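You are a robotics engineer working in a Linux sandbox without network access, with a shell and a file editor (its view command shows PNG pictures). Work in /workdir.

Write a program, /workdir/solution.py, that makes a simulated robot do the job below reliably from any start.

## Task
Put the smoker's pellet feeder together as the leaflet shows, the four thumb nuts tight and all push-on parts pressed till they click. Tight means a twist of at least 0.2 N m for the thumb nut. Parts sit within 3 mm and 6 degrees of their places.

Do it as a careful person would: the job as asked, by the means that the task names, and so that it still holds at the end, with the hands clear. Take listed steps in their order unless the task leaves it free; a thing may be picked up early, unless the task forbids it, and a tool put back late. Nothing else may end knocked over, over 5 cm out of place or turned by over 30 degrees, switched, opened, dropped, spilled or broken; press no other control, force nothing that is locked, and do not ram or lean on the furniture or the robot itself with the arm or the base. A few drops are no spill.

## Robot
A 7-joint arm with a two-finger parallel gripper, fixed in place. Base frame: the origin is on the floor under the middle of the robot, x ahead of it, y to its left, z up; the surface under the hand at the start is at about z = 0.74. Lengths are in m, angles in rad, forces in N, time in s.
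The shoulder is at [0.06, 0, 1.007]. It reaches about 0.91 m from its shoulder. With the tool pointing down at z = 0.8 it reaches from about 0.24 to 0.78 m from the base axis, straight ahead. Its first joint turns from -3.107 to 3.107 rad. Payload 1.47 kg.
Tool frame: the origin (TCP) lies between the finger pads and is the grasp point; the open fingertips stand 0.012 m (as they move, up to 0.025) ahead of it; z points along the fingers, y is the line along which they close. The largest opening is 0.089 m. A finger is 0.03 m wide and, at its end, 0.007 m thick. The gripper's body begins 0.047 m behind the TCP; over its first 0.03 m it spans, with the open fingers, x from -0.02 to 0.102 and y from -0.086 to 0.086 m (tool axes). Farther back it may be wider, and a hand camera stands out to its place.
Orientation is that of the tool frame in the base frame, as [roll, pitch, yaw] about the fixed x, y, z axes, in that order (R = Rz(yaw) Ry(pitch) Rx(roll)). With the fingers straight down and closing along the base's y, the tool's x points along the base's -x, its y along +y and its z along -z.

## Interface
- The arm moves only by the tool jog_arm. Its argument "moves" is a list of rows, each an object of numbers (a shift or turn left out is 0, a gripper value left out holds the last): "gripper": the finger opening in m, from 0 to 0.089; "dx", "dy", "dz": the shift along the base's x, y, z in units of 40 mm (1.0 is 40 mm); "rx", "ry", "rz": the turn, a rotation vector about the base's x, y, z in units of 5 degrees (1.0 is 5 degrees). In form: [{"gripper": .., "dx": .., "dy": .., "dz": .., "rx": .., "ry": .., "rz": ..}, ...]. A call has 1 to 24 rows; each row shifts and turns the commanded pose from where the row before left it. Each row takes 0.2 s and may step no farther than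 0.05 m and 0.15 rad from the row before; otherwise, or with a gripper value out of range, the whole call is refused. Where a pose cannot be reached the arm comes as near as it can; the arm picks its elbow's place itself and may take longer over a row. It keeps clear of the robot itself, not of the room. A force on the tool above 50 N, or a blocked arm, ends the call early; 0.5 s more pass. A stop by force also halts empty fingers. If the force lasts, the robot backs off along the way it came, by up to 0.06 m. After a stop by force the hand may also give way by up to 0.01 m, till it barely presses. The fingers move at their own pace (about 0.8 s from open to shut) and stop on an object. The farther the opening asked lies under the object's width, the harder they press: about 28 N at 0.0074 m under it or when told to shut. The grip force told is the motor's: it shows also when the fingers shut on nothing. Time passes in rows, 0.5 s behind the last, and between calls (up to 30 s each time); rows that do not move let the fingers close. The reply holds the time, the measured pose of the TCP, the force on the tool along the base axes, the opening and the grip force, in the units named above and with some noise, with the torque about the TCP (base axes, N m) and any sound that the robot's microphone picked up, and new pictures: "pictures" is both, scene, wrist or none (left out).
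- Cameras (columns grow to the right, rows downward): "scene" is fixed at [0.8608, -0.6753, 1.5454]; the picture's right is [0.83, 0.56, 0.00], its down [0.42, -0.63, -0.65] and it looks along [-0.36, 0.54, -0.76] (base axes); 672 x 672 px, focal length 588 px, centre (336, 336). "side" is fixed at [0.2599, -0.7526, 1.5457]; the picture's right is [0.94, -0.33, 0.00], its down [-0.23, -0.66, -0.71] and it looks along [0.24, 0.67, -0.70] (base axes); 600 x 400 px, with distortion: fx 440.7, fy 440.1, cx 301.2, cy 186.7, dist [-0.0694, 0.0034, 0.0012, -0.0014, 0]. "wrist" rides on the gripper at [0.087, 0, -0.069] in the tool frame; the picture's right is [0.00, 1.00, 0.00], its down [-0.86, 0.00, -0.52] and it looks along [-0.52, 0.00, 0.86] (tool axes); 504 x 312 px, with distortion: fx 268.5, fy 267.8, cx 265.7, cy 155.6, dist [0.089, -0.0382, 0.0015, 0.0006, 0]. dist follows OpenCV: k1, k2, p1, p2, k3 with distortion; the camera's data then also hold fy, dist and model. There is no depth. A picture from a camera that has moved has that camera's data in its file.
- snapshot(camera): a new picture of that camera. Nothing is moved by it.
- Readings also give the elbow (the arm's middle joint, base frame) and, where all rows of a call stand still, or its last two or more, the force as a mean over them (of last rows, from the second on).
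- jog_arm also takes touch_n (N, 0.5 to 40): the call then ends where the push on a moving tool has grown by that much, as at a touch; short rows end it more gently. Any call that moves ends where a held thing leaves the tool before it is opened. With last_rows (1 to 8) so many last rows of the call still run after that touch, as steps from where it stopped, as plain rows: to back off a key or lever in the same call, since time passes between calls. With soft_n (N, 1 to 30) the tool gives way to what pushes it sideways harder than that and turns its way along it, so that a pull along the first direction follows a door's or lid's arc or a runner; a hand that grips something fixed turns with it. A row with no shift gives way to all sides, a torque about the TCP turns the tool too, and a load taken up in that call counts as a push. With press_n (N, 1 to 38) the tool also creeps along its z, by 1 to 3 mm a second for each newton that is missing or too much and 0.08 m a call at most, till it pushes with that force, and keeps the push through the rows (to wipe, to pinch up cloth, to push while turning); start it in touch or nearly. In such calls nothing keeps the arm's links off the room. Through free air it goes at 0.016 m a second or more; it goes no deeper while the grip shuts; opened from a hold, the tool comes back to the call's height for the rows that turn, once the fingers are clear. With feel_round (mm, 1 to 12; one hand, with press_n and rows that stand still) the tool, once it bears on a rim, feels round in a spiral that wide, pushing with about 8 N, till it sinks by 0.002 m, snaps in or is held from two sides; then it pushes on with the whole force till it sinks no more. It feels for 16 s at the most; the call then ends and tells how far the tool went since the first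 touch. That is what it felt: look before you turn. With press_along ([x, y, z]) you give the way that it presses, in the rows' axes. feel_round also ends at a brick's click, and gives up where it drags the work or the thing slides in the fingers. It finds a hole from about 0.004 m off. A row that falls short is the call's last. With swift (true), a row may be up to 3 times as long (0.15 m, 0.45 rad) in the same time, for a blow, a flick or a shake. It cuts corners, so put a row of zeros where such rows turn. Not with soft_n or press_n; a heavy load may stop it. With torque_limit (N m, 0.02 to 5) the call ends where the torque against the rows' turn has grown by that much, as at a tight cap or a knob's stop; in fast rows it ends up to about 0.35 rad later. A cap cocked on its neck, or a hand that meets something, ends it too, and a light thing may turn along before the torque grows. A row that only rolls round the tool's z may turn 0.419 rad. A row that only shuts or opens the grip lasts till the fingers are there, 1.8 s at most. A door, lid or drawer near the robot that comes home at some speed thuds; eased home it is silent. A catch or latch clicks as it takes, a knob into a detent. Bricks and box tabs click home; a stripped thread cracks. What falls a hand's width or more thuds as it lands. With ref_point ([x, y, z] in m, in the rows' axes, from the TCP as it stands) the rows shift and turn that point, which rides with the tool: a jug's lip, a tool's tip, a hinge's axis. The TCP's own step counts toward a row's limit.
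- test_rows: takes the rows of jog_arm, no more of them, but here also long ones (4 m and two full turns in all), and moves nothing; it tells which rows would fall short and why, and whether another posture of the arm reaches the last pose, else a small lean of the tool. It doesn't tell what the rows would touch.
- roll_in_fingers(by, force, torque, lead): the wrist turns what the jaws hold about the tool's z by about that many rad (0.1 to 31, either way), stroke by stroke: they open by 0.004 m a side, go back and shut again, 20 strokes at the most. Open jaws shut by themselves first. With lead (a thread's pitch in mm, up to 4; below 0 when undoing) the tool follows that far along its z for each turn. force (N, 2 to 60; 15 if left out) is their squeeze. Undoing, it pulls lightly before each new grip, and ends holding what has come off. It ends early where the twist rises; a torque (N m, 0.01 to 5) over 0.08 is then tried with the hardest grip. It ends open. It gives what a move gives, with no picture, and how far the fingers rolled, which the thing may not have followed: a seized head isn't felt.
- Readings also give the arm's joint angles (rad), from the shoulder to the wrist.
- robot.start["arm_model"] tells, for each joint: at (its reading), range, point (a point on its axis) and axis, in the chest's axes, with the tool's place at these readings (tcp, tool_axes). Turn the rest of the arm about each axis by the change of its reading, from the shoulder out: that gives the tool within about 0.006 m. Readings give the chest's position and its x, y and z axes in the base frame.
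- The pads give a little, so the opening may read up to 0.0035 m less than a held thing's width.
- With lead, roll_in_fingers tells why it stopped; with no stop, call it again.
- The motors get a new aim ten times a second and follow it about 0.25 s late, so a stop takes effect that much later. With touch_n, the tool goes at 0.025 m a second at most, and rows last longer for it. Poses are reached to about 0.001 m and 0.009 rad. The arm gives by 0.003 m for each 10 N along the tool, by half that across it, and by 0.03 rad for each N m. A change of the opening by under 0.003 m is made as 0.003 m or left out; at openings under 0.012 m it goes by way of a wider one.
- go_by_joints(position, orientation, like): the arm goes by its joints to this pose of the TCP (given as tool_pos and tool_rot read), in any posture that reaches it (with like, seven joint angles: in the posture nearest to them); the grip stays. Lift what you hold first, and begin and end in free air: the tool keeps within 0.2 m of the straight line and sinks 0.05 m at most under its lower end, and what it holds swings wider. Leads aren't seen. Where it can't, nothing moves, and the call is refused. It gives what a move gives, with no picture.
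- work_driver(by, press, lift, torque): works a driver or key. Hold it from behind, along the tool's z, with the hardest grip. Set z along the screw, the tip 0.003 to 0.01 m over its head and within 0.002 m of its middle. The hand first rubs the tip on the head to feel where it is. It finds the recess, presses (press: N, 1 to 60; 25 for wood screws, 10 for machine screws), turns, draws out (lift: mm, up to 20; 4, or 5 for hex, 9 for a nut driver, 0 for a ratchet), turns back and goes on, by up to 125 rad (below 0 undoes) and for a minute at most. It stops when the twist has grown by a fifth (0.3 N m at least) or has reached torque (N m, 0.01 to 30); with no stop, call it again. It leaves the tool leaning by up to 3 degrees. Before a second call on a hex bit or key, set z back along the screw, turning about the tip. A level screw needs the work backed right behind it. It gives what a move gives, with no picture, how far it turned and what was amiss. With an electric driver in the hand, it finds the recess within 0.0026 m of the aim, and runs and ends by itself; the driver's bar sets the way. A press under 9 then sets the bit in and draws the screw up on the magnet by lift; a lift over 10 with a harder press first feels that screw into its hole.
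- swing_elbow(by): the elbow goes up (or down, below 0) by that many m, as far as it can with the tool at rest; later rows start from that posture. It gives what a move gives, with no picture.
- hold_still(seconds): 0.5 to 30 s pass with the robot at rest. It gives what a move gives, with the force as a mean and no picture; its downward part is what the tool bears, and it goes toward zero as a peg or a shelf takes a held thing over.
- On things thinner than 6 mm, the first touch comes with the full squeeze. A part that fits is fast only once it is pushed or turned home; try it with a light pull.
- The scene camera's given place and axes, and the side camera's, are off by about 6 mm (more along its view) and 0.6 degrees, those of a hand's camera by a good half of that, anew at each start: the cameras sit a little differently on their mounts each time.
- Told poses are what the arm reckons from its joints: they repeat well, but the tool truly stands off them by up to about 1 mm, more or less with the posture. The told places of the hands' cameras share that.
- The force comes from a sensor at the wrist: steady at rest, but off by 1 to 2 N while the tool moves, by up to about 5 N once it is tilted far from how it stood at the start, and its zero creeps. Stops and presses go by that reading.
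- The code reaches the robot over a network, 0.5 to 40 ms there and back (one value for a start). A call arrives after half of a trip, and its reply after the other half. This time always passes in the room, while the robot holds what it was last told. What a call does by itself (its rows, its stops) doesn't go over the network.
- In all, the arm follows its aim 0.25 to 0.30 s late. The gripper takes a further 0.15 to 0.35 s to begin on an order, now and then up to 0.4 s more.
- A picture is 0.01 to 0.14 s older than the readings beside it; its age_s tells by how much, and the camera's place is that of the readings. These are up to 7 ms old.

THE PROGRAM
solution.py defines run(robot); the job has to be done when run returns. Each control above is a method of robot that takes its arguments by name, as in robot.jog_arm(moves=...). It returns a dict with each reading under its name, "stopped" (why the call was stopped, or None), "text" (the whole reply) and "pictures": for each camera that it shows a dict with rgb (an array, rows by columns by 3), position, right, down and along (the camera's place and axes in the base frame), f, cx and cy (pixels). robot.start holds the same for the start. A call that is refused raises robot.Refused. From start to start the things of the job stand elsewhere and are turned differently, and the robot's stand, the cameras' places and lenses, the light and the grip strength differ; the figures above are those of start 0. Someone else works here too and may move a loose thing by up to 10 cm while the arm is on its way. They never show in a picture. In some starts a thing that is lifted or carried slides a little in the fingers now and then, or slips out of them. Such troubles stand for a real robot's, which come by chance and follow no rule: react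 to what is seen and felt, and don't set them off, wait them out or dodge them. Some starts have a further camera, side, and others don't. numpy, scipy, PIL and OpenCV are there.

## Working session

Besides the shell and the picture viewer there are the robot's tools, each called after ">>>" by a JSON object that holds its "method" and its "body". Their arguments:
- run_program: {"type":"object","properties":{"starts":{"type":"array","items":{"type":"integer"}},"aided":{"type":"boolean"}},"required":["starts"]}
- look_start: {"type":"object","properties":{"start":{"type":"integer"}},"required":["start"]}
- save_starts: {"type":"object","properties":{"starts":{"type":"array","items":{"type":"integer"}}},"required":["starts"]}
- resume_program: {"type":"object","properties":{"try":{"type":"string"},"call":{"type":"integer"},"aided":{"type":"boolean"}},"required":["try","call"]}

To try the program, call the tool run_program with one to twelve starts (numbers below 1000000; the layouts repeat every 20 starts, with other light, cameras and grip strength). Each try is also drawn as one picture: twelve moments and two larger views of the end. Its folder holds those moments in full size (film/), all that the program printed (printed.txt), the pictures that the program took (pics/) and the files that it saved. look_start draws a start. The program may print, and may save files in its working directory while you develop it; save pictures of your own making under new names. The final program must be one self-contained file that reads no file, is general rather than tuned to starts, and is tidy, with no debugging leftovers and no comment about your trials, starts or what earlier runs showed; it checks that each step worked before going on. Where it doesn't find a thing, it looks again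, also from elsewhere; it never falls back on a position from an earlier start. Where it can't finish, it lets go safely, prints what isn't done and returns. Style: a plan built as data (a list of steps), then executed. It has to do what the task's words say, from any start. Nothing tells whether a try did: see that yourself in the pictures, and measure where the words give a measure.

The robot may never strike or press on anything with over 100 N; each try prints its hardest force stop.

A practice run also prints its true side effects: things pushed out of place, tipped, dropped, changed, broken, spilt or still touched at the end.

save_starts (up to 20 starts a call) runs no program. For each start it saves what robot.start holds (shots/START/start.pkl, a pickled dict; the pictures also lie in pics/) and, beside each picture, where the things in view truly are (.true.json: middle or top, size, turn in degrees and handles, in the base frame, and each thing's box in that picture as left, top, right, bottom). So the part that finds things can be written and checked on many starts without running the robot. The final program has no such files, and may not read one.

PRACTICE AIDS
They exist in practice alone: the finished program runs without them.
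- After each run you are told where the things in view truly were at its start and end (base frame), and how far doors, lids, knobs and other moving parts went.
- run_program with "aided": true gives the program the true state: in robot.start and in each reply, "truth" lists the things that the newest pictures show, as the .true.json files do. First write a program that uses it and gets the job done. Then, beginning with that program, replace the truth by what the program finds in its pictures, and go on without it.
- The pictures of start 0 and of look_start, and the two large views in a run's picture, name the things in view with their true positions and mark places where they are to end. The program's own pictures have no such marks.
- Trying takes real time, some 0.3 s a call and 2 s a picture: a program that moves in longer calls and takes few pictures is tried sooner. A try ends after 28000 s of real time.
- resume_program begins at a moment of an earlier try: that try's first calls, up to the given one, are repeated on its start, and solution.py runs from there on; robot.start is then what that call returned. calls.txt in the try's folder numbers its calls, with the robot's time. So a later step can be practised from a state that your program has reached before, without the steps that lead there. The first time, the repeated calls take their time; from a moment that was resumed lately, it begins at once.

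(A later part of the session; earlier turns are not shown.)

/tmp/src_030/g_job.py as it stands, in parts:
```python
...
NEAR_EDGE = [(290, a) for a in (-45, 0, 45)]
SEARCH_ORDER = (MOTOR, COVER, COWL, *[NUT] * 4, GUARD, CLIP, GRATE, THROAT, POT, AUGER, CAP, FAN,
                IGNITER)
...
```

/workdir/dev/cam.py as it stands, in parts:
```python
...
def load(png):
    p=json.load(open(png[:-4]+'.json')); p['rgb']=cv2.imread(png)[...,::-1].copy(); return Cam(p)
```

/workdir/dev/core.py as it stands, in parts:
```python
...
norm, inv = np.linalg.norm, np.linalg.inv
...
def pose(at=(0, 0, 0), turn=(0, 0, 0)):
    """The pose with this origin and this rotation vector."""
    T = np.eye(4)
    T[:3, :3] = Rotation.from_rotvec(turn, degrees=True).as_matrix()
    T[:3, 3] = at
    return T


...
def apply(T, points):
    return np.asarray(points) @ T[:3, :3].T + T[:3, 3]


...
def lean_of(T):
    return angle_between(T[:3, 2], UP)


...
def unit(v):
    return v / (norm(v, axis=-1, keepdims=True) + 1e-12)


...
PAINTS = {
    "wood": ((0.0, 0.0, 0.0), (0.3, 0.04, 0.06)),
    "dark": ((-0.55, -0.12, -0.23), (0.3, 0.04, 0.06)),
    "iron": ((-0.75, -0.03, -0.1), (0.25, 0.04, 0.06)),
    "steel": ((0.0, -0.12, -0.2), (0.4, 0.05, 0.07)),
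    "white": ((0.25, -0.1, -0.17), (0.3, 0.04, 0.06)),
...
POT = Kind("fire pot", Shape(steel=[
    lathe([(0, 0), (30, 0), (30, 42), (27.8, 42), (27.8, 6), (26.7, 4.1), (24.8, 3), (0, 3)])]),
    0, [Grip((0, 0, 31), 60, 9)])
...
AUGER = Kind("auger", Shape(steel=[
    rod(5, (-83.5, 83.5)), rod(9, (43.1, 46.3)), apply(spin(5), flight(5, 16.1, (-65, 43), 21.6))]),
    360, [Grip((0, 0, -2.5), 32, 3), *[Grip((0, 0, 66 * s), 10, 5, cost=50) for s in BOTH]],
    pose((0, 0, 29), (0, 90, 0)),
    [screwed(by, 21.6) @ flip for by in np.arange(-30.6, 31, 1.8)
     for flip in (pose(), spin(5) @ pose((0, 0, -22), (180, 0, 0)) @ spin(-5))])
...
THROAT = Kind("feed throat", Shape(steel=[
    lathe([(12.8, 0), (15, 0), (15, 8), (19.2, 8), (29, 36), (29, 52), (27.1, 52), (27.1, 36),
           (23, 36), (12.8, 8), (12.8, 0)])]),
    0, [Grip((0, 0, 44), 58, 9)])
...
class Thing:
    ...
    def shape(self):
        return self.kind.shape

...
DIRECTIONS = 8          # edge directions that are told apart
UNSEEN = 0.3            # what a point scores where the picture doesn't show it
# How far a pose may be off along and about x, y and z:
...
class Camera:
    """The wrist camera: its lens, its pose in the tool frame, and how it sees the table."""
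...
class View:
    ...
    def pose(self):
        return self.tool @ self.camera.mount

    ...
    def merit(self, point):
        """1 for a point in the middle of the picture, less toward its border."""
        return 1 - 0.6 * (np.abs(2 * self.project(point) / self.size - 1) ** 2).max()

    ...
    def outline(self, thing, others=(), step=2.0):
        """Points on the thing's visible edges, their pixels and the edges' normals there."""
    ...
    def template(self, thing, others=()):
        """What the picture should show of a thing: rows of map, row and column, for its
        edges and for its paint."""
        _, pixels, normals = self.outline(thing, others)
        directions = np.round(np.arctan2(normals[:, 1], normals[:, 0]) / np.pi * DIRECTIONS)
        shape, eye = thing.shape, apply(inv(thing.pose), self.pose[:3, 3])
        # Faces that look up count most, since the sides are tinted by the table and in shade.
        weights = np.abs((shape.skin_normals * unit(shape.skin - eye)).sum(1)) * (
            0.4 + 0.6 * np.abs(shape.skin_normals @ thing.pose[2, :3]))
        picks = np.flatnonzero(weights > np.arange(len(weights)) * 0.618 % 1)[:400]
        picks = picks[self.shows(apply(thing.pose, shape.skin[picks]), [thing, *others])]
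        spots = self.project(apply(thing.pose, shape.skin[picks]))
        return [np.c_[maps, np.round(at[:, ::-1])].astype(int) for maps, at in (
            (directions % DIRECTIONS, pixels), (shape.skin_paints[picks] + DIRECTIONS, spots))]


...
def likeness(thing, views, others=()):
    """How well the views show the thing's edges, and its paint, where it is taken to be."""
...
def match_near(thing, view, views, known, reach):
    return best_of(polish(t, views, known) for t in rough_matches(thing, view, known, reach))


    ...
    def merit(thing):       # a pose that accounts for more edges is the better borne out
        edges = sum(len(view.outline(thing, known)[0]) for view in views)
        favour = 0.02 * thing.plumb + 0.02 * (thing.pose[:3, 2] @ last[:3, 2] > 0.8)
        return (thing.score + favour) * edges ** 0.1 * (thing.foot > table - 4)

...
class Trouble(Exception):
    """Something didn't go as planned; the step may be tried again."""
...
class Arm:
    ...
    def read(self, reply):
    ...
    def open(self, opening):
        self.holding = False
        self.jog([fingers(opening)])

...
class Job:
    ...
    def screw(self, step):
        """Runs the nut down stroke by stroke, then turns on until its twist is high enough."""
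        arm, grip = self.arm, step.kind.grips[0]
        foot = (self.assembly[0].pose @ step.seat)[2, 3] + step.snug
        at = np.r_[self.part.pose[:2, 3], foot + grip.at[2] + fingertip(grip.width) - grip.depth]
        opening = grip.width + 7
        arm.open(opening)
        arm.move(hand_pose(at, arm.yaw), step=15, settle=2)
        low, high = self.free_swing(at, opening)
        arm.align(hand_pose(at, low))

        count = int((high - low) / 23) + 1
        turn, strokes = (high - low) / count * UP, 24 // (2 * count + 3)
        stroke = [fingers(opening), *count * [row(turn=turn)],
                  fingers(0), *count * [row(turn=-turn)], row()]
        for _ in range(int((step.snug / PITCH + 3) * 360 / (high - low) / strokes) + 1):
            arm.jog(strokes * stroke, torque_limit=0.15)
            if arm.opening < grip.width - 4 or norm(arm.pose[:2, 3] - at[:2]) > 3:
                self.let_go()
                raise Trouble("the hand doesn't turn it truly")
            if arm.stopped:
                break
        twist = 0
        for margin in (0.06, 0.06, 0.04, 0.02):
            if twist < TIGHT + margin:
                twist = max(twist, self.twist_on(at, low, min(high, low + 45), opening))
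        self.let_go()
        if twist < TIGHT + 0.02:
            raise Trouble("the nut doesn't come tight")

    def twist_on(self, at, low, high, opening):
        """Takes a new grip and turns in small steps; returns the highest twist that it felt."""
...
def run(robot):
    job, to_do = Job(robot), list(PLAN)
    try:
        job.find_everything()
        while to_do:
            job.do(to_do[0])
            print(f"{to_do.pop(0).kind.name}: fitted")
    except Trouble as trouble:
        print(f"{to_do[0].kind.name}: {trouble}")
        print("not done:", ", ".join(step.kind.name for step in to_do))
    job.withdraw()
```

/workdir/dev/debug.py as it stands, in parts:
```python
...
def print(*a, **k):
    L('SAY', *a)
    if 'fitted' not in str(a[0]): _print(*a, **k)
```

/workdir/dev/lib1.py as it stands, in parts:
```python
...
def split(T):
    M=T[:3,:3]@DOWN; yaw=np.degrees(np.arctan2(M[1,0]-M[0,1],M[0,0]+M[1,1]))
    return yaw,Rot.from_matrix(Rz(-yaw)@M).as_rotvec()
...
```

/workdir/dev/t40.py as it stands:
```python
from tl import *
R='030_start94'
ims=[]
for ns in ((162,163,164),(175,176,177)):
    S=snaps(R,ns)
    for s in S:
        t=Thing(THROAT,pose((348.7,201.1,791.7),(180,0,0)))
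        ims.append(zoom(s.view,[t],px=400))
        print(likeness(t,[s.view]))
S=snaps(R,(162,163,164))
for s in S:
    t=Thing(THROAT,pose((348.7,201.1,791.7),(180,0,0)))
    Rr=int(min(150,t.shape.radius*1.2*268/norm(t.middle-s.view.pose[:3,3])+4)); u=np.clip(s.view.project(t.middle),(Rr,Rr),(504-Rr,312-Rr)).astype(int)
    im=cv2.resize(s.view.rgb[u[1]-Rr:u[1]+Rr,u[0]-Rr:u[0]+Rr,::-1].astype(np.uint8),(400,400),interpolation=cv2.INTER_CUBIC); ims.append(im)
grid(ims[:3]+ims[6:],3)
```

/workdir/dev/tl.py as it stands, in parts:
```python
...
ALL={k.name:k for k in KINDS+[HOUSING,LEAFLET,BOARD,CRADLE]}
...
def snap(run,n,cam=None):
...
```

```bash
cd /workdir && cat > dev/t41.py <<'E'
from tl import *
import sys,re
runs=sorted(glob.glob('../runs/0[23][089]_start*'))
runs=[r.split('/')[-1] for r in runs if r.split('/')[-1][:3] in('028','029','030')]
for R in runs[int(sys.argv[1])::2]:
    if R=='028_start64': continue
    s=snap(R,16); S=[snap(R,n,s.cam) for n in range(1,11)]; V=[x.view for x in S]
    things=s.things+[s.part]
    two=[t for t in things if t and t.kind in (POT,THROAT)]
    known=[t for t in things if t and t.kind not in (POT,THROAT)]
    out=R
    t0=time.time()
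    for t in sorted(two,key=lambda t:t.kind.name,reverse=True):
        view=max(V,key=lambda v:v.merit(t.middle))
        out+=' | at %s:'%t.kind.name[5:]
        for k in (POT,THROAT):
            u=match_near(Thing(k,t.pose),view,V,known,20); out+=' %.2f'%u.score
    print(out,flush=True)
E
(dev/r t41.py 0 > /tmp/o0 &  dev/r t41.py 1 > /tmp/o1; wait); cat /tmp/o0 /tmp/o1 | sort
```

```text
028_start60 | at pot: 0.70 0.54 | at throat: 0.49 0.72
028_start61 | at pot: 0.70 0.53 | at throat: 0.57 0.68
028_start62 | at pot: 0.69 0.52 | at throat: 0.50 0.67
028_start63 | at pot: 0.62 0.47 | at throat: 0.51 0.70
028_start65 | at pot: 0.71 0.67 | at throat: 0.47 0.75
028_start66 | at pot: 0.72 0.55 | at throat: 0.43 0.69
028_start67 | at pot: 0.72 0.53 | at throat: 0.44 0.69
028_start68 | at pot: 0.71 0.52 | at throat: 0.49 0.73
028_start69 | at pot: 0.72 0.63 | at throat: 0.45 0.71
028_start70 | at pot: 0.71 0.50 | at throat: 0.43 0.68
028_start71 | at pot: 0.71 0.59 | at throat: 0.50 0.64
029_start72 | at pot: 0.72 0.52 | at throat: 0.46 0.68
029_start73 | at pot: 0.70 0.52 | at throat: 0.45 0.67
029_start74 | at pot: 0.70 0.64 | at throat: 0.44 0.69
029_start75 | at pot: 0.71 0.57 | at throat: 0.53 0.72
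029_start76 | at pot: 0.68 0.50 | at throat: 0.48 0.67
029_start77 | at pot: 0.74 0.55 | at throat: 0.53 0.71
029_start78 | at pot: 0.77 0.58 | at throat: 0.52 0.73
029_start79 | at pot: 0.73 0.52 | at throat: 0.49 0.74
029_start80 | at pot: 0.72 0.52 | at throat: 0.45 0.68
029_start81 | at pot: 0.72 0.52 | at throat: 0.49 0.73
029_start82 | at pot: 0.75 0.54 | at throat: 0.54 0.74
029_start83 | at pot: 0.68 0.48 | at throat: 0.51 0.72
030_start84 | at pot: 0.69 0.50 | at throat: 0.45 0.73
030_start85 | at pot: 0.72 0.65 | at throat: 0.44 0.73
030_start86 | at pot: 0.77 0.59 | at throat: 0.45 0.73
030_start87 | at pot: 0.69 0.53 | at throat: 0.41 0.68
030_start88 | at pot: 0.76 0.53 | at throat: 0.54 0.75
030_start89 | at pot: 0.73 0.61 | at throat: 0.48 0.65
030_start90 | at pot: 0.74 0.52 | at throat: 0.47 0.72
030_start91 | at pot: 0.75 0.61 | at throat: 0.53 0.74
030_start92 | at pot: 0.76 0.52 | at throat: 0.46 0.72
030_start93 | at pot: 0.72 0.51 | at throat: 0.49 0.69
030_start94 | at pot: 0.43 0.65 | at throat: 0.69 0.68
030_start95 | at pot: 0.75 0.59 | at throat: 0.56 0.74
```

```bash
cd /workdir && cat dev/t35.py; cat dev/t36.py | head -40; cat dev/t37.py | head -40; cat dev/build.sh
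```

```text
from tl import *
import sys,os
k=int(sys.argv[1])
for i,f in enumerate(sorted(glob.glob('/tmp/id/???.pkl'))):
    if i%2!=k or os.path.exists(f+'.f'): continue
    d=pickle.load(open(f,'rb')); cam=Camera.__new__(Camera); vars(cam).update(d['cam'])
    S=[snap(d['R'],n,cam) for n in d['ns']]; V=[s.view for s in S]; known=S[0].things; kind=ALL[d['name']]
    F=[]
    for T,sc in d['cands']:
        t=Thing(kind,T,sc); e,p=likeness(t,V,known); o=[];c=[];ev=[]
        for v in V:
            _,px,nm=v.outline(t,known)
            if len(px):
                a,b=v.edge_offsets(px,nm,2); o.append(a); c.append(b)
                ev.append(v.evidence()[tuple(v.template(t,known)[0].T)])
        F.append(dict(score=sc,e=e,p=p,plumb=t.plumb,lean=lean_of(T),axis=T[:3,2],mid=t.middle,ok=t.foot>S[0].table-4,o=np.concatenate(o or [[]]),c=np.concatenate(c or [[]]),ev=np.concatenate(ev or [[]])))
    tr=[x for s in S for x in (s.d['truth'] or []) if x['name']==kind.name]
    pickle.dump(dict(R=d['R'],ns=d['ns'],name=d['name'],F=F,truth=tr),open(f+'.f','wb'))
from tl import *
import sys
C=[pickle.load(open(f,'rb')) for f in sorted(glob.glob('/tmp/id/*.f'))]
for i,c in enumerate(C): c['i']=i
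def cur(f): return (f['score']+0.02*f['plumb'])*len(f['o'])**0.1*f['ok']
def hits(f,w): return f['c']*np.exp(-0.5*(f['o']/w)**2)
def mk(w,base,pw=0.35):
    def m(f):
        free=f['score']<f['e']**.65*f['p']**.35-0.02
        return (hits(f,w).sum()-base*len(f['o']))*f['p']**pw*(0.95 if free else 1)*(1.03 if f['plumb'] else 1)*f['ok']
    return m
def mk2(w,ex):
    def m(f):
        if not len(f['o']): return 0
        free=f['score']<f['e']**.65*f['p']**.35-0.02
        return (hits(f,w).mean()**.65*f['p']**.35-0.03*free+0.02*f['plumb'])*len(f['o'])**ex*f['ok']
    return m
def right(c,f):
    base=90 if c['name']=='auger' else 0
    for t in c['truth']:
        lean=f['lean'] if not base else abs(f['lean']-90)
        tl=t['tilt']
        if c['name']=='auger': good=True
        elif c['name']=='bearing cap': good=min(abs(lean-tl),abs(180-lean-tl))<15
        else: good=abs(lean-tl)<15
        if good and norm(np.array(t['centre'])*1e3-f['mid'])<max(8,0.35*ALL[c['name']].shape.radius): return True
    return False
U=[c for c in C if any(right(c,f) for f in c['F'])]
print(len(C),len(U))
if __name__=='__main__':
  for name,m in [('cur',cur)]+[('sum w%.1f b%.1f'%(w,b),mk(w,b)) for w in (0.5,0.8) for b in (0.1,0.2,0.3,0.4)]+[('mean w%.1f e%.2f'%(w,e),mk2(w,e)) for w in (0.5,0.8,1.2) for e in (0.1,0.15,0.2,0.3)]:
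    bad=[c for c in U if not right(c,max(c['F'],key=m))]
    print(name,len(bad),' '.join('%d%s'%(c['i'],c['name'].split()[-1]) for c in bad))
    for c in C[-3:]:
        F=sorted(c['F'],key=m,reverse=True); a=F[0]; b=next(f for f in F if f['axis']@a['axis']<0.7)
        print('      ',a['axis'].round(0),'%.2f'%(m(a)/m(b)),end='')
    print()
from t36 import *
for b in (0.02,0.04,0.05,0.06,0.08):
    m=lambda f:(f['score']+b*f['plumb'])*len(f['o'])**0.1*f['ok']
    bad=[c for c in U if not right(c,max(c['F'],key=m))]
    print(b,len(bad),' '.join('%d%s'%(c['i'],c['name'].split()[-1]) for c in bad))
# margins
out=[]
for c in U:
    r=[f for f in c['F'] if right(c,f)]; w=[f for f in c['F'] if not right(c,f)]
    a=max(r,key=cur); w=[f for f in w if f['axis']@a['axis']<0.8]
    if w:
        b=max(w,key=cur); out.append((cur(a)/max(cur(b),1e-3),c['i'],c['name'],c['R'],'right lean %.0f s%.2f'%(a['lean'],a['score']),'rival lean %.0f s%.2f'%(b['lean'],b['score'])))
for o in sorted(out)[:45]: print('%.2f'%o[0],*o[1:])
#!/bin/bash
# build.sh: dev/core.py only; build.sh dev: solution.py with the log; build.sh final: plain solution.py
cd /workdir/src; python3 - <<'P'
import glob
open('/workdir/dev/core.py','w').write('\n\n\n'.join(open(f).read().strip('\n') for f in sorted(glob.glob('[a-y]_*.py')))+'\n')
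P
[ "$1" = dev ] && cat /workdir/dev/core.py /workdir/dev/debug.py > /workdir/solution.py
[ "$1" = final ] && cp /workdir/dev/core.py /workdir/solution.py
[ "$1" = drop ] && cat /workdir/dev/core.py /workdir/dev/debug.py /workdir/dev/drop.py > /workdir/solution.py
true
```

```bash
cd /workdir && python3 - <<'E'
import re
p='src/c_vision.py'; s=open(p).read()
old=s[s.index("        shape, eye = thing.shape, apply(inv(thing.pose), self.pose[:3, 3])\n        # Faces that look up"):s.index("        picks = np.flatnonzero(weights")]
new='''        shape, up = thing.shape, thing.pose[2, :3]
        rays = unit(shape.skin - apply(inv(thing.pose), self.pose[:3, 3]))
        facing = (shape.skin_normals * rays).sum(1)
        # Faces that look up count most, since the sides are tinted by the table and in shade.
        weights = np.abs(facing) * (0.4 + 0.6 * np.abs(shape.skin_normals @ up))
        # Outer walls of steel don't count where they mirror the table.
        bounce = -2 * facing[:, None] * shape.skin_normals
        weights[(shape.skin_paints == STEEL) & ((rays + bounce) @ up < MIRROR)
                & ((bounce * (shape.skin - shape.middle)).sum(1) > 0)] = 0
'''
s=s.replace(old,new).replace("UNSEEN = 0.3 ","MIRROR = 0\nSTEEL = list(PAINTS).index(\"steel\")\nUNSEEN = 0.3 ")
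open(p,'w').write(s)
E
dev/build.sh
cat > dev/t42.py <<'E'
from tl import *
import core,sys
k=int(sys.argv[1])
for i,f in enumerate(sorted(glob.glob('/tmp/id/???.pkl'))):
    d=pickle.load(open(f,'rb'))
    if d['name'] not in ('fire pot','feed throat','auger','gear motor','igniter') or i%2!=k: continue
    cam=Camera.__new__(Camera); vars(cam).update(d['cam'])
    S=[snap(d['R'],n,cam) for n in d['ns']]; V=[s.view for s in S]; known=S[0].things; kind=ALL[d['name']]
    tr=[x for s in S for x in (s.d['truth'] or []) if x['name']==kind.name]
    out='%3d %s %-8s'%(i,d['R'][:3]+d['R'][9:],d['name'].split()[-1])
    C=sorted(d['cands'],key=lambda c:-c[1])[:8]
    for m in (-9,0):
        core.MIRROR=m; F=[]
        for T,sc in C:
            t=Thing(kind,T); core.MIRROR=-9; e,p0=likeness(t,V,known); pen=e**.65*p0**.35-sc
            core.MIRROR=m; e,p=likeness(t,V,known); t.score=e**.65*p**.35-pen
            n=sum(len(v.outline(t,known)[0]) for v in V)
            F.append(((t.score+0.02*t.plumb)*n**.1*(t.foot>S[0].table-4),t))
        F.sort(key=lambda x:-x[0]); a=F[0]; b=next((x for x in F if x[1].pose[:3,2]@a[1].pose[:3,2]<0.8),None)
        out+=' | lean %3.0f s%.2f x%.2f'%(lean_of(a[1].pose),a[1].score,a[0]/max(b[0],1e-3) if b else 9)
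    near=[x for x in tr if norm(np.array(x['centre'])*1e3-a[1].middle)<25]
    print(out,' truth tilt %s'%near[0]['tilt'] if near else (' ELSEWHERE' if tr else ' -'),flush=True)
E
(dev/r t42.py 0 > /tmp/o0 &  dev/r t42.py 1 > /tmp/o1; wait); cat /tmp/o0 /tmp/o1 | sort -k3,3 -k1,1n; dev/r t40.py
```

```text
118 02247 auger    | lean  90 s0.60 x1.33 | lean  90 s0.63 x1.34  truth tilt 105
155 02249 auger    | lean  90 s0.67 x1.11 | lean  90 s0.70 x1.10  truth tilt 79
 76 02244 igniter  | lean  90 s0.79 x1.66 | lean  90 s0.80 x1.69  truth tilt 90
 77 02244 igniter  | lean  90 s0.80 x1.47 | lean  90 s0.81 x1.51  truth tilt 90
 86 02245 igniter  | lean  90 s0.72 x1.41 | lean  90 s0.74 x1.43  truth tilt 90
 87 02245 igniter  | lean  90 s0.72 x1.51 | lean  90 s0.74 x1.56  truth tilt 90
 88 02245 igniter  | lean  90 s0.73 x1.47 | lean  90 s0.74 x1.53  truth tilt 90
 89 02245 igniter  | lean  90 s0.72 x1.49 | lean  90 s0.73 x1.53  truth tilt 90
 90 02245 igniter  | lean  90 s0.70 x1.48 | lean  90 s0.72 x1.54  truth tilt 90
 91 02245 igniter  | lean  90 s0.72 x1272.36 | lean  90 s0.74 x1298.16  truth tilt 90
 92 02245 igniter  | lean  90 s0.72 x1.55 | lean  90 s0.74 x1.61  truth tilt 90
 93 02245 igniter  | lean  90 s0.73 x1.50 | lean  90 s0.74 x1.55  truth tilt 90
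 94 02245 igniter  | lean  91 s0.70 x1.52 | lean  91 s0.71 x1.53  truth tilt 90
 95 02245 igniter  | lean  90 s0.72 x1.46 | lean  90 s0.74 x1.53  truth tilt 90
 96 02245 igniter  | lean  90 s0.72 x1.39 | lean  90 s0.74 x1.37  truth tilt 90
128 02248 igniter  | lean  90 s0.69 x1.19 | lean  90 s0.70 x1.24  truth tilt 90
129 02248 igniter  | lean  90 s0.68 x1181.18 | lean  90 s0.70 x1204.64  truth tilt 90
130 02248 igniter  | lean  90 s0.68 x1.34 | lean  90 s0.69 x1.37  truth tilt 90
131 02248 igniter  | lean  90 s0.69 x1.30 | lean  90 s0.70 x1.33  truth tilt 90
132 02248 igniter  | lean  90 s0.68 x1185.31 | lean  90 s0.70 x1207.95  truth tilt 90
133 02248 igniter  | lean  90 s0.68 x1.20 | lean  90 s0.70 x1.25  truth tilt 90
134 02248 igniter  | lean  90 s0.66 x1.22 | lean  90 s0.68 x1.28  truth tilt 90
135 02248 igniter  | lean  90 s0.66 x1.20 | lean  90 s0.67 x1.25  truth tilt 90
136 02248 igniter  | lean  90 s0.67 x1.33 | lean  90 s0.69 x1.36  truth tilt 90
137 02248 igniter  | lean  89 s0.64 x1.06 | lean  89 s0.64 x1.06  ELSEWHERE
138 02248 igniter  | lean  90 s0.64 x1.24 | lean  90 s0.65 x1.29  truth tilt 90
139 02248 igniter  | lean  90 s0.70 x1.28 | lean  90 s0.71 x1.32  truth tilt 90
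140 02248 igniter  | lean 124 s0.64 x1.09 | lean 124 s0.64 x1.09  ELSEWHERE
164 02250 igniter  | lean 112 s0.67 x1.47 | lean 112 s0.70 x1.55  truth tilt 111
165 02250 igniter  | lean  90 s0.74 x1.49 | lean  90 s0.75 x1.53  truth tilt 90
195 02345 igniter  | lean  90 s0.73 x1286.80 | lean  90 s0.75 x1313.16  truth tilt 90
196 02345 igniter  | lean  90 s0.74 x1304.12 | lean  90 s0.76 x1325.08  truth tilt 90
197 02345 igniter  | lean  90 s0.69 x1.57 | lean  90 s0.71 x1.60  truth tilt 90
198 02448 igniter  | lean  90 s0.68 x1.31 | lean  90 s0.69 x1.34  truth tilt 90
199 02448 igniter  | lean  90 s0.68 x1.22 | lean  90 s0.69 x1.26  truth tilt 90
200 02448 igniter  | lean  90 s0.71 x1.22 | lean  90 s0.72 x1.22  truth tilt 90
201 02448 igniter  | lean  90 s0.68 x1.48 | lean  90 s0.70 x1.53  truth tilt 90
202 02448 igniter  | lean  90 s0.68 x1.53 | lean  90 s0.69 x1.54  truth tilt 90
 15 02240 motor    | lean  88 s0.70 x1.90 | lean  88 s0.71 x1.92  truth tilt 88
 16 02240 motor    | lean   0 s0.73 x3.02 | lean   0 s0.73 x2.99  ELSEWHERE
 23 02241 motor    | lean  88 s0.69 x2.01 | lean  88 s0.71 x2.05  ELSEWHERE
 24 02241 motor    | lean  88 s0.71 x2.18 | lean  88 s0.73 x2.21  ELSEWHERE
 25 02241 motor    | lean   0 s0.76 x3.23 | lean   0 s0.76 x3.22  ELSEWHERE
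 50 02243 motor    | lean   0 s0.82 x2.43 | lean   0 s0.82 x2.45  truth tilt 0
111 02246 motor    | lean   0 s0.80 x2.74 | lean   0 s0.81 x2.61  ELSEWHERE
176 02250 motor    | lean   0 s0.80 x2.61 | lean   0 s0.80 x2.66  truth tilt 0
222 02861 motor    | lean   0 s0.75 x2.44 | lean   0 s0.75 x2.44  -
  0 02240 pot      | lean  90 s0.68 x1.08 | lean  90 s0.72 x1.10  truth tilt 90
  1 02240 pot      | lean   0 s0.68 x1.03 | lean   0 s0.72 x1.03  truth tilt 0
 40 02242 pot      | lean  90 s0.72 x1.07 | lean  90 s0.76 x1.06  truth tilt 90
 41 02242 pot      | lean   0 s0.68 x1.02 | lean   0 s0.72 x1.02  truth tilt 0
 75 02244 pot      | lean   0 s0.76 x1.02 | lean   0 s0.80 x1.03  truth tilt 0
 85 02245 pot      | lean 180 s0.81 x1.00 | lean   0 s0.78 x1.00  truth tilt 0
116 02247 pot      | lean   0 s0.73 x1.01 | lean   0 s0.77 x1.01  truth tilt 0
150 02249 pot      | lean   0 s0.74 x1.03 | lean   0 s0.78 x1.03  truth tilt 0
225 02866 pot      | lean   0 s0.68 x1.02 | lean   0 s0.70 x1.01  -
226 02867 pot      | lean   0 s0.73 x1.01 | lean   0 s0.77 x1.01  -
227 02864 pot      | lean   0 s0.76 x1.05 | lean   0 s0.80 x1.06  -
228 02864 pot      | lean  90 s0.73 x1.00 | lean  90 s0.79 x1.03  -
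229 02864 pot      | lean  90 s0.72 x1.00 | lean  90 s0.79 x1.05  -
 37 02241 throat   | lean 180 s0.58 x1.37 | lean 180 s0.72 x1.71  truth tilt 180
 38 02241 throat   | lean  71 s0.61 x1.64 | lean  71 s0.65 x1.66  truth tilt 71
 39 02241 throat   | lean   0 s0.76 x1.85 | lean   0 s0.79 x1.88  truth tilt 0
 46 02242 throat   | lean  71 s0.62 x1.79 | lean  71 s0.66 x1.81  truth tilt 70
 47 02242 throat   | lean   0 s0.74 x1.82 | lean   0 s0.76 x1.85  truth tilt 0
105 02245 throat   | lean  71 s0.66 x1.71 | lean  71 s0.70 x1.69  truth tilt 70
106 02245 throat   | lean   0 s0.76 x1.80 | lean   0 s0.78 x1.80  truth tilt 0
159 02249 throat   | lean  71 s0.68 x1328.59 | lean  71 s0.71 x1387.00  truth tilt 71
160 02249 throat   | lean  71 s0.68 x1330.88 | lean  71 s0.72 x1408.23  truth tilt 71
161 02249 throat   | lean   0 s0.77 x1.79 | lean   0 s0.79 x1.83  truth tilt 0
182 02250 throat   | lean   0 s0.65 x1.74 | lean   0 s0.65 x1.73  ELSEWHERE
183 02250 throat   | lean  71 s0.71 x1.46 | lean  71 s0.72 x1.47  truth tilt 70
184 02250 throat   | lean   0 s0.65 x2.57 | lean   0 s0.65 x1.77  ELSEWHERE
185 02250 throat   | lean  71 s0.72 x1.45 | lean  71 s0.74 x1.48  truth tilt 71
186 02250 throat   | lean   3 s0.57 x1.32 | lean   3 s0.59 x1.35  ELSEWHERE
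218 02750 throat   | lean   0 s0.67 x2.42 | lean   0 s0.67 x2.02  ELSEWHERE
219 02750 throat   | lean   0 s0.63 x2.36 | lean   0 s0.63 x1.93  ELSEWHERE
220 02750 throat   | lean  94 s0.73 x1.39 | lean  94 s0.74 x1.41  truth tilt 94
221 02750 throat   | lean   0 s0.77 x1.79 | lean   0 s0.80 x1.82  truth tilt 0
[0.55 0.52]
[0.65 0.56]
[0.61 0.48]
[0.6  0.49]
[0.64 0.57]
[0.61 0.47]
```

```bash
cd /workdir && python3 - <<'E'
p='src/c_vision.py'; s=open(p).read()
s=s.replace("MIRROR = 0\nSTEEL = list(PAINTS).index(\"steel\")\n","").replace("@ up < MIRROR)","@ up < 0)")
s=s.replace("(shape.skin_paints == STEEL) &","(shape.skin_paints == list(PAINTS).index(\"steel\")) &")
open(p,'w').write(s)
p='src/g_job.py'; s=open(p).read()
s=s.replace("GRATE, THROAT, POT, AUGER","GRATE, POT, THROAT, AUGER")
open(p,'w').write(s)
E
dev/build.sh; grep -n -A8 "Faces that look up" src/c_vision.py; (dev/r t41.py 0 > /tmp/o0 &  dev/r t41.py 1 > /tmp/o1; wait); cat /tmp/o0 /tmp/o1 | sort | awk '{print $1,$5,$6,$10,$11, "pot margin", $5-$10}' | sort -k8,8g | head -8; cat src/f_arm.py; cat dev/debug.py
```

```text
179:        # Faces that look up count most, since the sides are tinted by the table and in shade.
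180-        weights = np.abs(facing) * (0.4 + 0.6 * np.abs(shape.skin_normals @ up))
181-        # Outer walls of steel don't count where they mirror the table.
182-        bounce = -2 * facing[:, None] * shape.skin_normals
183-        weights[(shape.skin_paints == list(PAINTS).index("steel")) & ((rays + bounce) @ up < 0)
184-                & ((bounce * (shape.skin - shape.middle)).sum(1) > 0)] = 0
185-        picks = np.flatnonzero(weights > np.arange(len(weights)) * 0.618 % 1)[:400]
186-        picks = picks[self.shows(apply(thing.pose, shape.skin[picks]), [thing, *others])]
187-        spots = self.project(apply(thing.pose, shape.skin[picks]))
030_start94 0.45 0.68 0.71 0.68 pot margin -0.26
028_start63 0.66 0.48 0.54 0.71 pot margin 0.12
028_start61 0.74 0.54 0.60 0.70 pot margin 0.14
029_start75 0.73 0.58 0.55 0.73 pot margin 0.18
028_start62 0.71 0.53 0.52 0.69 pot margin 0.19
029_start83 0.72 0.49 0.53 0.74 pot margin 0.19
030_start95 0.76 0.59 0.57 0.75 pot margin 0.19
028_start60 0.72 0.54 0.51 0.74 pot margin 0.21
# ---------------------------------------------------------------- the arm

HOME = np.array([540.0, 0.0, 1100.0])       # high over everything
AT_EASE = [0, 0.2, 0, 1.4, 0, 1.5, 0]       # joint angles, rad


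class Trouble(Exception):
    """Something didn't go as planned; the step may be tried again."""


class Slip(Trouble):
    """The part has left the fingers."""


class Refusal(Trouble):
    """The robot won't make a move."""


class Blocked(Trouble):
    """The hand can't get at the part."""


def row(shift=(0, 0, 0), turn=(0, 0, 0)):
    values = np.r_[np.asarray(shift) / 40, np.asarray(turn) / 5].tolist()
    return dict(zip(("dx", "dy", "dz", "rx", "ry", "rz"), values))


def fingers(opening):
    return {"gripper": min(opening, 89) / 1000}


class Arm:
    """The robot's moves, with its readings and the pose that it was last told to take."""

    def __init__(self, robot):
        self.robot, self.clicks, self.holding = robot, 0, False
        self.cramped = False    # whether a joint has come near its stop
        self.read(robot.start)
        self.aim = self.pose

    def read(self, reply):
        self.reply, self.stopped = reply, reply.get("stopped")
        turn = Rotation.from_euler("xyz", reply["tool_rot"]).as_rotvec(degrees=True)
        self.pose = pose(np.array(reply["tool_pos"]) * 1000, turn)
        self.opening, self.twist = reply["gripper_width"] * 1000, reply["wrist_torque"][2]
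        self.clicks += any(sound in str(reply.get("heard")) for sound in ("snap", "click"))
        self.short = any("out of reach" in name for name in reply)
        self.cramped |= self.short or abs(reply["joint angles"][0]) > 2.4

    def call(self, control, **arguments):
        """Makes one move; tells whether it ran to its end."""
        try:
            self.read(control(**arguments))
        except self.robot.Refused as refusal:
            self.aim = self.pose
            raise Refusal(f"a move was refused: {refusal}") from refusal
        if self.stopped or self.short:
            self.aim = self.pose
        if self.holding and (self.opening < 3 or "left the tool" in str(self.stopped)):
            self.holding = False
            raise Slip("it slipped out of the fingers")
        return not (self.stopped or self.short)

    @property
    def yaw(self):
        """The hand's yaw, counted on as the last joint stands."""
        yaw = yaw_and_lean(self.pose)[0]
        by_joint = heading(self.pose[:3, 3] - SHOULDER) + 180 - np.degrees(
            self.reply["joint angles"][6])
        return yaw + 360 * round((by_joint - yaw) / 360)

    def jog(self, rows, **options):
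        return all(self.call(self.robot.jog_arm, moves=rows[first:first + 24], **options)
                   for first in range(0, len(rows), 24))

    def rows_to(self, target, step):
        shift, turn = target[:3, 3] - self.aim[:3, 3], turn_between(self.aim, target)
        count = int(max(norm(shift) / step, norm(turn) / 8.4)) + 1
        self.aim = target
        return [row(shift / count, turn / count)] * count

    def move(self, *path, step=45, settle=0, opening=None):
        """Goes through free air along a path of poses; past the first, the fingers take up
        the opening. Tells whether it got to the end."""
        rows = self.rows_to(path[0], step)
        rest = [r for target in path[1:] for r in self.rows_to(target, step)] + [row()] * settle
        arrived = self.jog(rows + [{**r, **fingers(opening)} if opening else r for r in rest])
        if self.stopped:
            raise Trouble("the arm was stopped on its way")
        if norm(self.pose[:3, 3] - self.aim[:3, 3]) > (2 if settle else 12):
            self.jog([row()] * 2)
            if norm(self.pose[:3, 3] - self.aim[:3, 3]) > 2:
                self.aim = self.pose
        return arrived

    def unwind(self):
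        """Rises, and goes by the joints to a posture in which none is near its stop."""
        self.move(within_reach(shifted(self.aim, (HOME[2] - self.aim[2, 3]) * UP)), settle=2)
        home = spin(180 - self.yaw) @ self.aim
        home = within_reach(shifted(home, HOME - home[:3, 3]))
        with contextlib.suppress(Refusal):
            self.call(self.robot.go_by_joints, position=(home[:3, 3] / 1000).tolist(), like=AT_EASE,
                      orientation=Rotation.from_matrix(home[:3, :3]).as_euler("xyz").tolist())
        self.aim, self.cramped = self.pose, False

    def align(self, target, tip=(0, 0, 0), within=0.5):
        """Brings the hand to a pose, most exactly so at the point tip of the tool frame."""
        self.move(target, step=15, settle=2)
        for _ in range(3):
            at = apply(self.pose, tip)
            off, turn = apply(target, tip) - at, turn_between(self.pose, target)
            if norm(off[:2]) < within and abs(off[2]) < 1.2 and norm(turn) < 0.8:
                break
            self.move(shifted(turned(self.aim, 0.6 * turn * (norm(turn) >= 0.8), at), 0.6 * off),
                      step=15, settle=2)
        if norm(self.pose[:3, 3] - target[:3, 3]) > 3:
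            raise Trouble("the arm doesn't get there")

    def feel(self, by, force, step=2.0):
        """Moves slowly until it pushes with this force; tells whether it came to that."""
        self.jog(self.rows_to(shifted(self.aim, by), step), touch_n=force)
        return bool(self.stopped)

    def push(self, force, travel):
        """Pushes down. The arm would give way outward, so it is steered a little inward."""
        inward = unit((SHOULDER - self.aim[:3, 3]) * (1, 1, 0))
        give = 0.7 * force
        return self.feel(0.17 * give * inward - (give + travel) * UP, force, step=1.5)

    def feel_round(self):
        """Seeks the hole under the held part, and then eases off."""
        self.jog([row()] * 4, press_n=8, feel_round=3, press_along=[0, 0, -1])
        self.aim = self.pose
        self.feel(-8 * UP, 3)

    def open(self, opening):
        self.holding = False
        self.jog([fingers(opening)])

    def shut(self):
        self.jog([fingers(0)])
        self.holding = self.opening > 3

    def can_turn(self, by):
        return "every row is in reach" in self.robot.test_rows(moves=[row(turn=by * UP)])["text"]

    def picture(self):
        return self.robot.snapshot(camera="wrist")["pictures"]["wrist"]["rgb"]


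# ================================================================ development log
import pickle as _pk, time as _tm, os as _os
np.set_printoptions(suppress=True, precision=2, linewidth=200)
_log = open("log.txt", "w"); _n = [0, 0]; _job = [None]
def L(*a): _print(*a, file=_log, flush=True)
_print = print
def _wrap(cls, name, after=None, before=None):
    f = getattr(cls, name)
    def g(self, *a, **k):
        if before: before(self, *a, **k)
        r = f(self, *a, **k)
        if after: after(self, r, *a, **k)
        return r
    setattr(cls, name, g)
_SKIP = ('t','tool_pos','tool_rot','ft_force','wrist_torque','gripper_width','grip_force','joint angles','elbow','chest position','chest axes','pictures','truth','text','stopped','mean force',"joints allow a turn about the tool's z of",'arm_model')
def _read(s, r, rep):
    _n[1] += 1
    L('   #%d' % (_n[1] - 1), rep['t'], s.pose[:3, 3].round(1), 'y%.1f l%.1f' % (yaw_and_lean(s.pose)[0], angle_between(s.pose[:3, 2], -UP)), 'F', rep['ft_force'], 'Mz', s.twist, 'w%.1f' % s.opening, 'g%.0f' % rep['grip_force'], 'j%.1f,%.1f,%.1f' % tuple(rep['joint angles'][:3]),
      (s.stopped or '').replace('stopped in row ', 'S').replace(': the force on the tool changed by as much as', ' touch')[:70], {k: v for k, v in rep.items() if k not in _SKIP and not k.startswith('stopped in')} or '')
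_wrap(Arm, 'read', _read)
for _m in ('feel', 'feel_round', 'open', 'shut', 'unwind'):
    _wrap(Arm, _m, before=lambda s, *a, _m=_m, **k: L('  ', _m, *[x for x in a if np.size(x) < 4]))
def _turn(s, r, by): _n[1] += 1; L('   can_turn', by, r)
_wrap(Arm, 'can_turn', _turn)
_truth = [None]
def _picture(s):
    rep = s.robot.snapshot(camera="wrist"); _truth[0] = rep.get('truth')
    if rep.get('heard'): L('   heard in snapshot', rep['heard'])
    return rep["pictures"]["wrist"]["rgb"]
Arm.picture = _picture
def _st(T): return (T.kind.name, T.pose, T.score, T.place)
def _look(s, v):
    _n[0] += 1; _n[1] += 1
    tr = s.part and _truth[0] and [t for t in _truth[0] if t['name'] == s.part.kind.name]
    at = s.part and (s.held() if s.arm.holding and s.grasp else s.part).middle
    tr = tr and min(tr, key=lambda t: norm(np.array(t['centre']) * 1e3 - at))
    L('  look', _n[0], 'call', _n[1] - 1, *(['truth', np.array(tr['centre']) * 1e3, tr['yaw'], 't%d' % tr['tilt']] if tr else []))
    _pk.dump(dict(rgb=v.rgb.astype(np.uint8), tool=v.tool, opening=v.opening, camera=vars(s.camera), table=s.table, t=s.arm.reply['t'], truth=_truth[0],
                  assembly=[_st(t) for t in s.assembly], fixtures=[_st(t) for t in s.fixtures], loose=[_st(t) for t in s.loose],
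                  part=s.part and _st(s.part), grasp=s.grasp and vars(s.grasp), holding=s.arm.holding), open('v%03d.pkl' % _n[0], 'wb'))
_wrap(Job, 'look', _look)
def _d(T): return '%s %s y%.1f t%.1f s%.2f' % (T.kind.name, T.pose[:3, 3].round(1), heading(T.pose[:3, 0]), lean_of(T.pose), T.score)
_wrap(Job, 'find_everything', lambda s, r: [L('found', _d(t)) for t in s.things()])
_wrap(Job, 'do', before=lambda s, step: L('STEP', step.kind.name, 'cpu %.0f' % _tm.process_time(), 't', s.arm.reply['t']))
_wrap(Job, 'search', lambda s, r, *a: L(' SEARCH ->', _d(s.part)), lambda s, *a: (L(' search'), s.arm.robot.snapshot(camera='scene'), _n.__setitem__(1, _n[1] + 1)))
_wrap(Job, 'approach', lambda s, r, *a: L(' approach', _d(s.part), 'cost %.1f' % r[0].cost, r[0].to_seat))
_wrap(Job, 'take', lambda s, r, *a: L(' took', _d(s.part), 'hold', s.grasp.hold[:3, 3]))
_h = [None]
def _slide(s, r):
    c = s.grasp.hold @ inv(_h[0]); m = apply(_h[0], s.part.shape.middle)
    if norm(c - np.eye(4)) > 1e-6: L(' SLIDE', apply(c, m) - m, turn_between(np.eye(4), c))
_wrap(Job, 'look_holding', _slide, lambda s: _h.__setitem__(0, s.grasp.hold))
_wrap(Job, 'look_at_seat', lambda s, r, *a: L(' seat', r[:3, 3], 'housing', s.assembly[0].pose[:3, 3], '%.2f' % heading(s.assembly[0].pose[:3, 0])))
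_wrap(Job, 'gap', lambda s, r, seat: L(' gap %.1f' % r, 'off', (s.held().pose[:2, 3] - seat[:2, 3])))
_wrap(Job, 'free_swing', lambda s, r, *a: L(' swing', np.array(r)))
_wrap(Job, 'twist_on', lambda s, r, *a: L(' TWIST %.2f' % r))
_wrap(Job, 'put_down', before=lambda s, g: L(' PUT DOWN', g[:3, 3], lean_of(g)))
_wrap(Job, 'confirm', lambda s, r, *a: L(' confirmed', _d(s.part)))
_wrap(Job, 'seen_in', lambda s, r, *a: L(' seen', _d(r)))
_wrap(Job, 'make_room', before=lambda s, *a: L(' MAKE ROOM'))
_identify = identify
def identify(g, *a):
    t0 = _tm.process_time(); r = _identify(g, *a); L(' IDENT', _d(g), '=>', _d(r), 'foot %.0f cpu %.0f' % (r.foot, _tm.process_time() - t0)); return r
_init = Trouble.__init__
def _tinit(s, *a): L('TROUBLE', *a); _print('trouble at call', _n[1], *a); _init(s, *a)
Trouble.__init__ = _tinit
def print(*a, **k):
    L('SAY', *a)
    if 'fitted' not in str(a[0]): _print(*a, **k)
```

```bash
cd /workdir && python3 - <<'E'
p='src/g_job.py'; s=open(p).read()
s=s.replace('''    except Trouble as trouble:
        print(f"{to_do[0].kind.name}: {trouble}")''','''    except Exception as trouble:        # whatever it is, the hand still has to let go
        print(f"{to_do[0].kind.name}: {trouble}")''')
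s=s.replace('''            raise Trouble("the nut doesn't come tight")
''','''            raise Trouble("the nut doesn't come tight")
        print(f"{step.kind.name}: tight at {twist:.2f} N m")
''')
open(p,'w').write(s)
p='dev/debug.py'; s=open(p).read()
s=s.replace("if 'fitted' not in str(a[0]):","if 'fitted' not in str(a[0]) and 'tight at' not in str(a[0]):")
open(p,'w').write(s)
E
dev/build.sh dev; awk 'length>100' dev/core.py; python3 -c "import ast;ast.parse(open('solution.py').read())"; cp -r src /tmp/src_031; df -h /workdir | tail -1
```

```text
/dev/vda        252G   13G   69G  16% /
```

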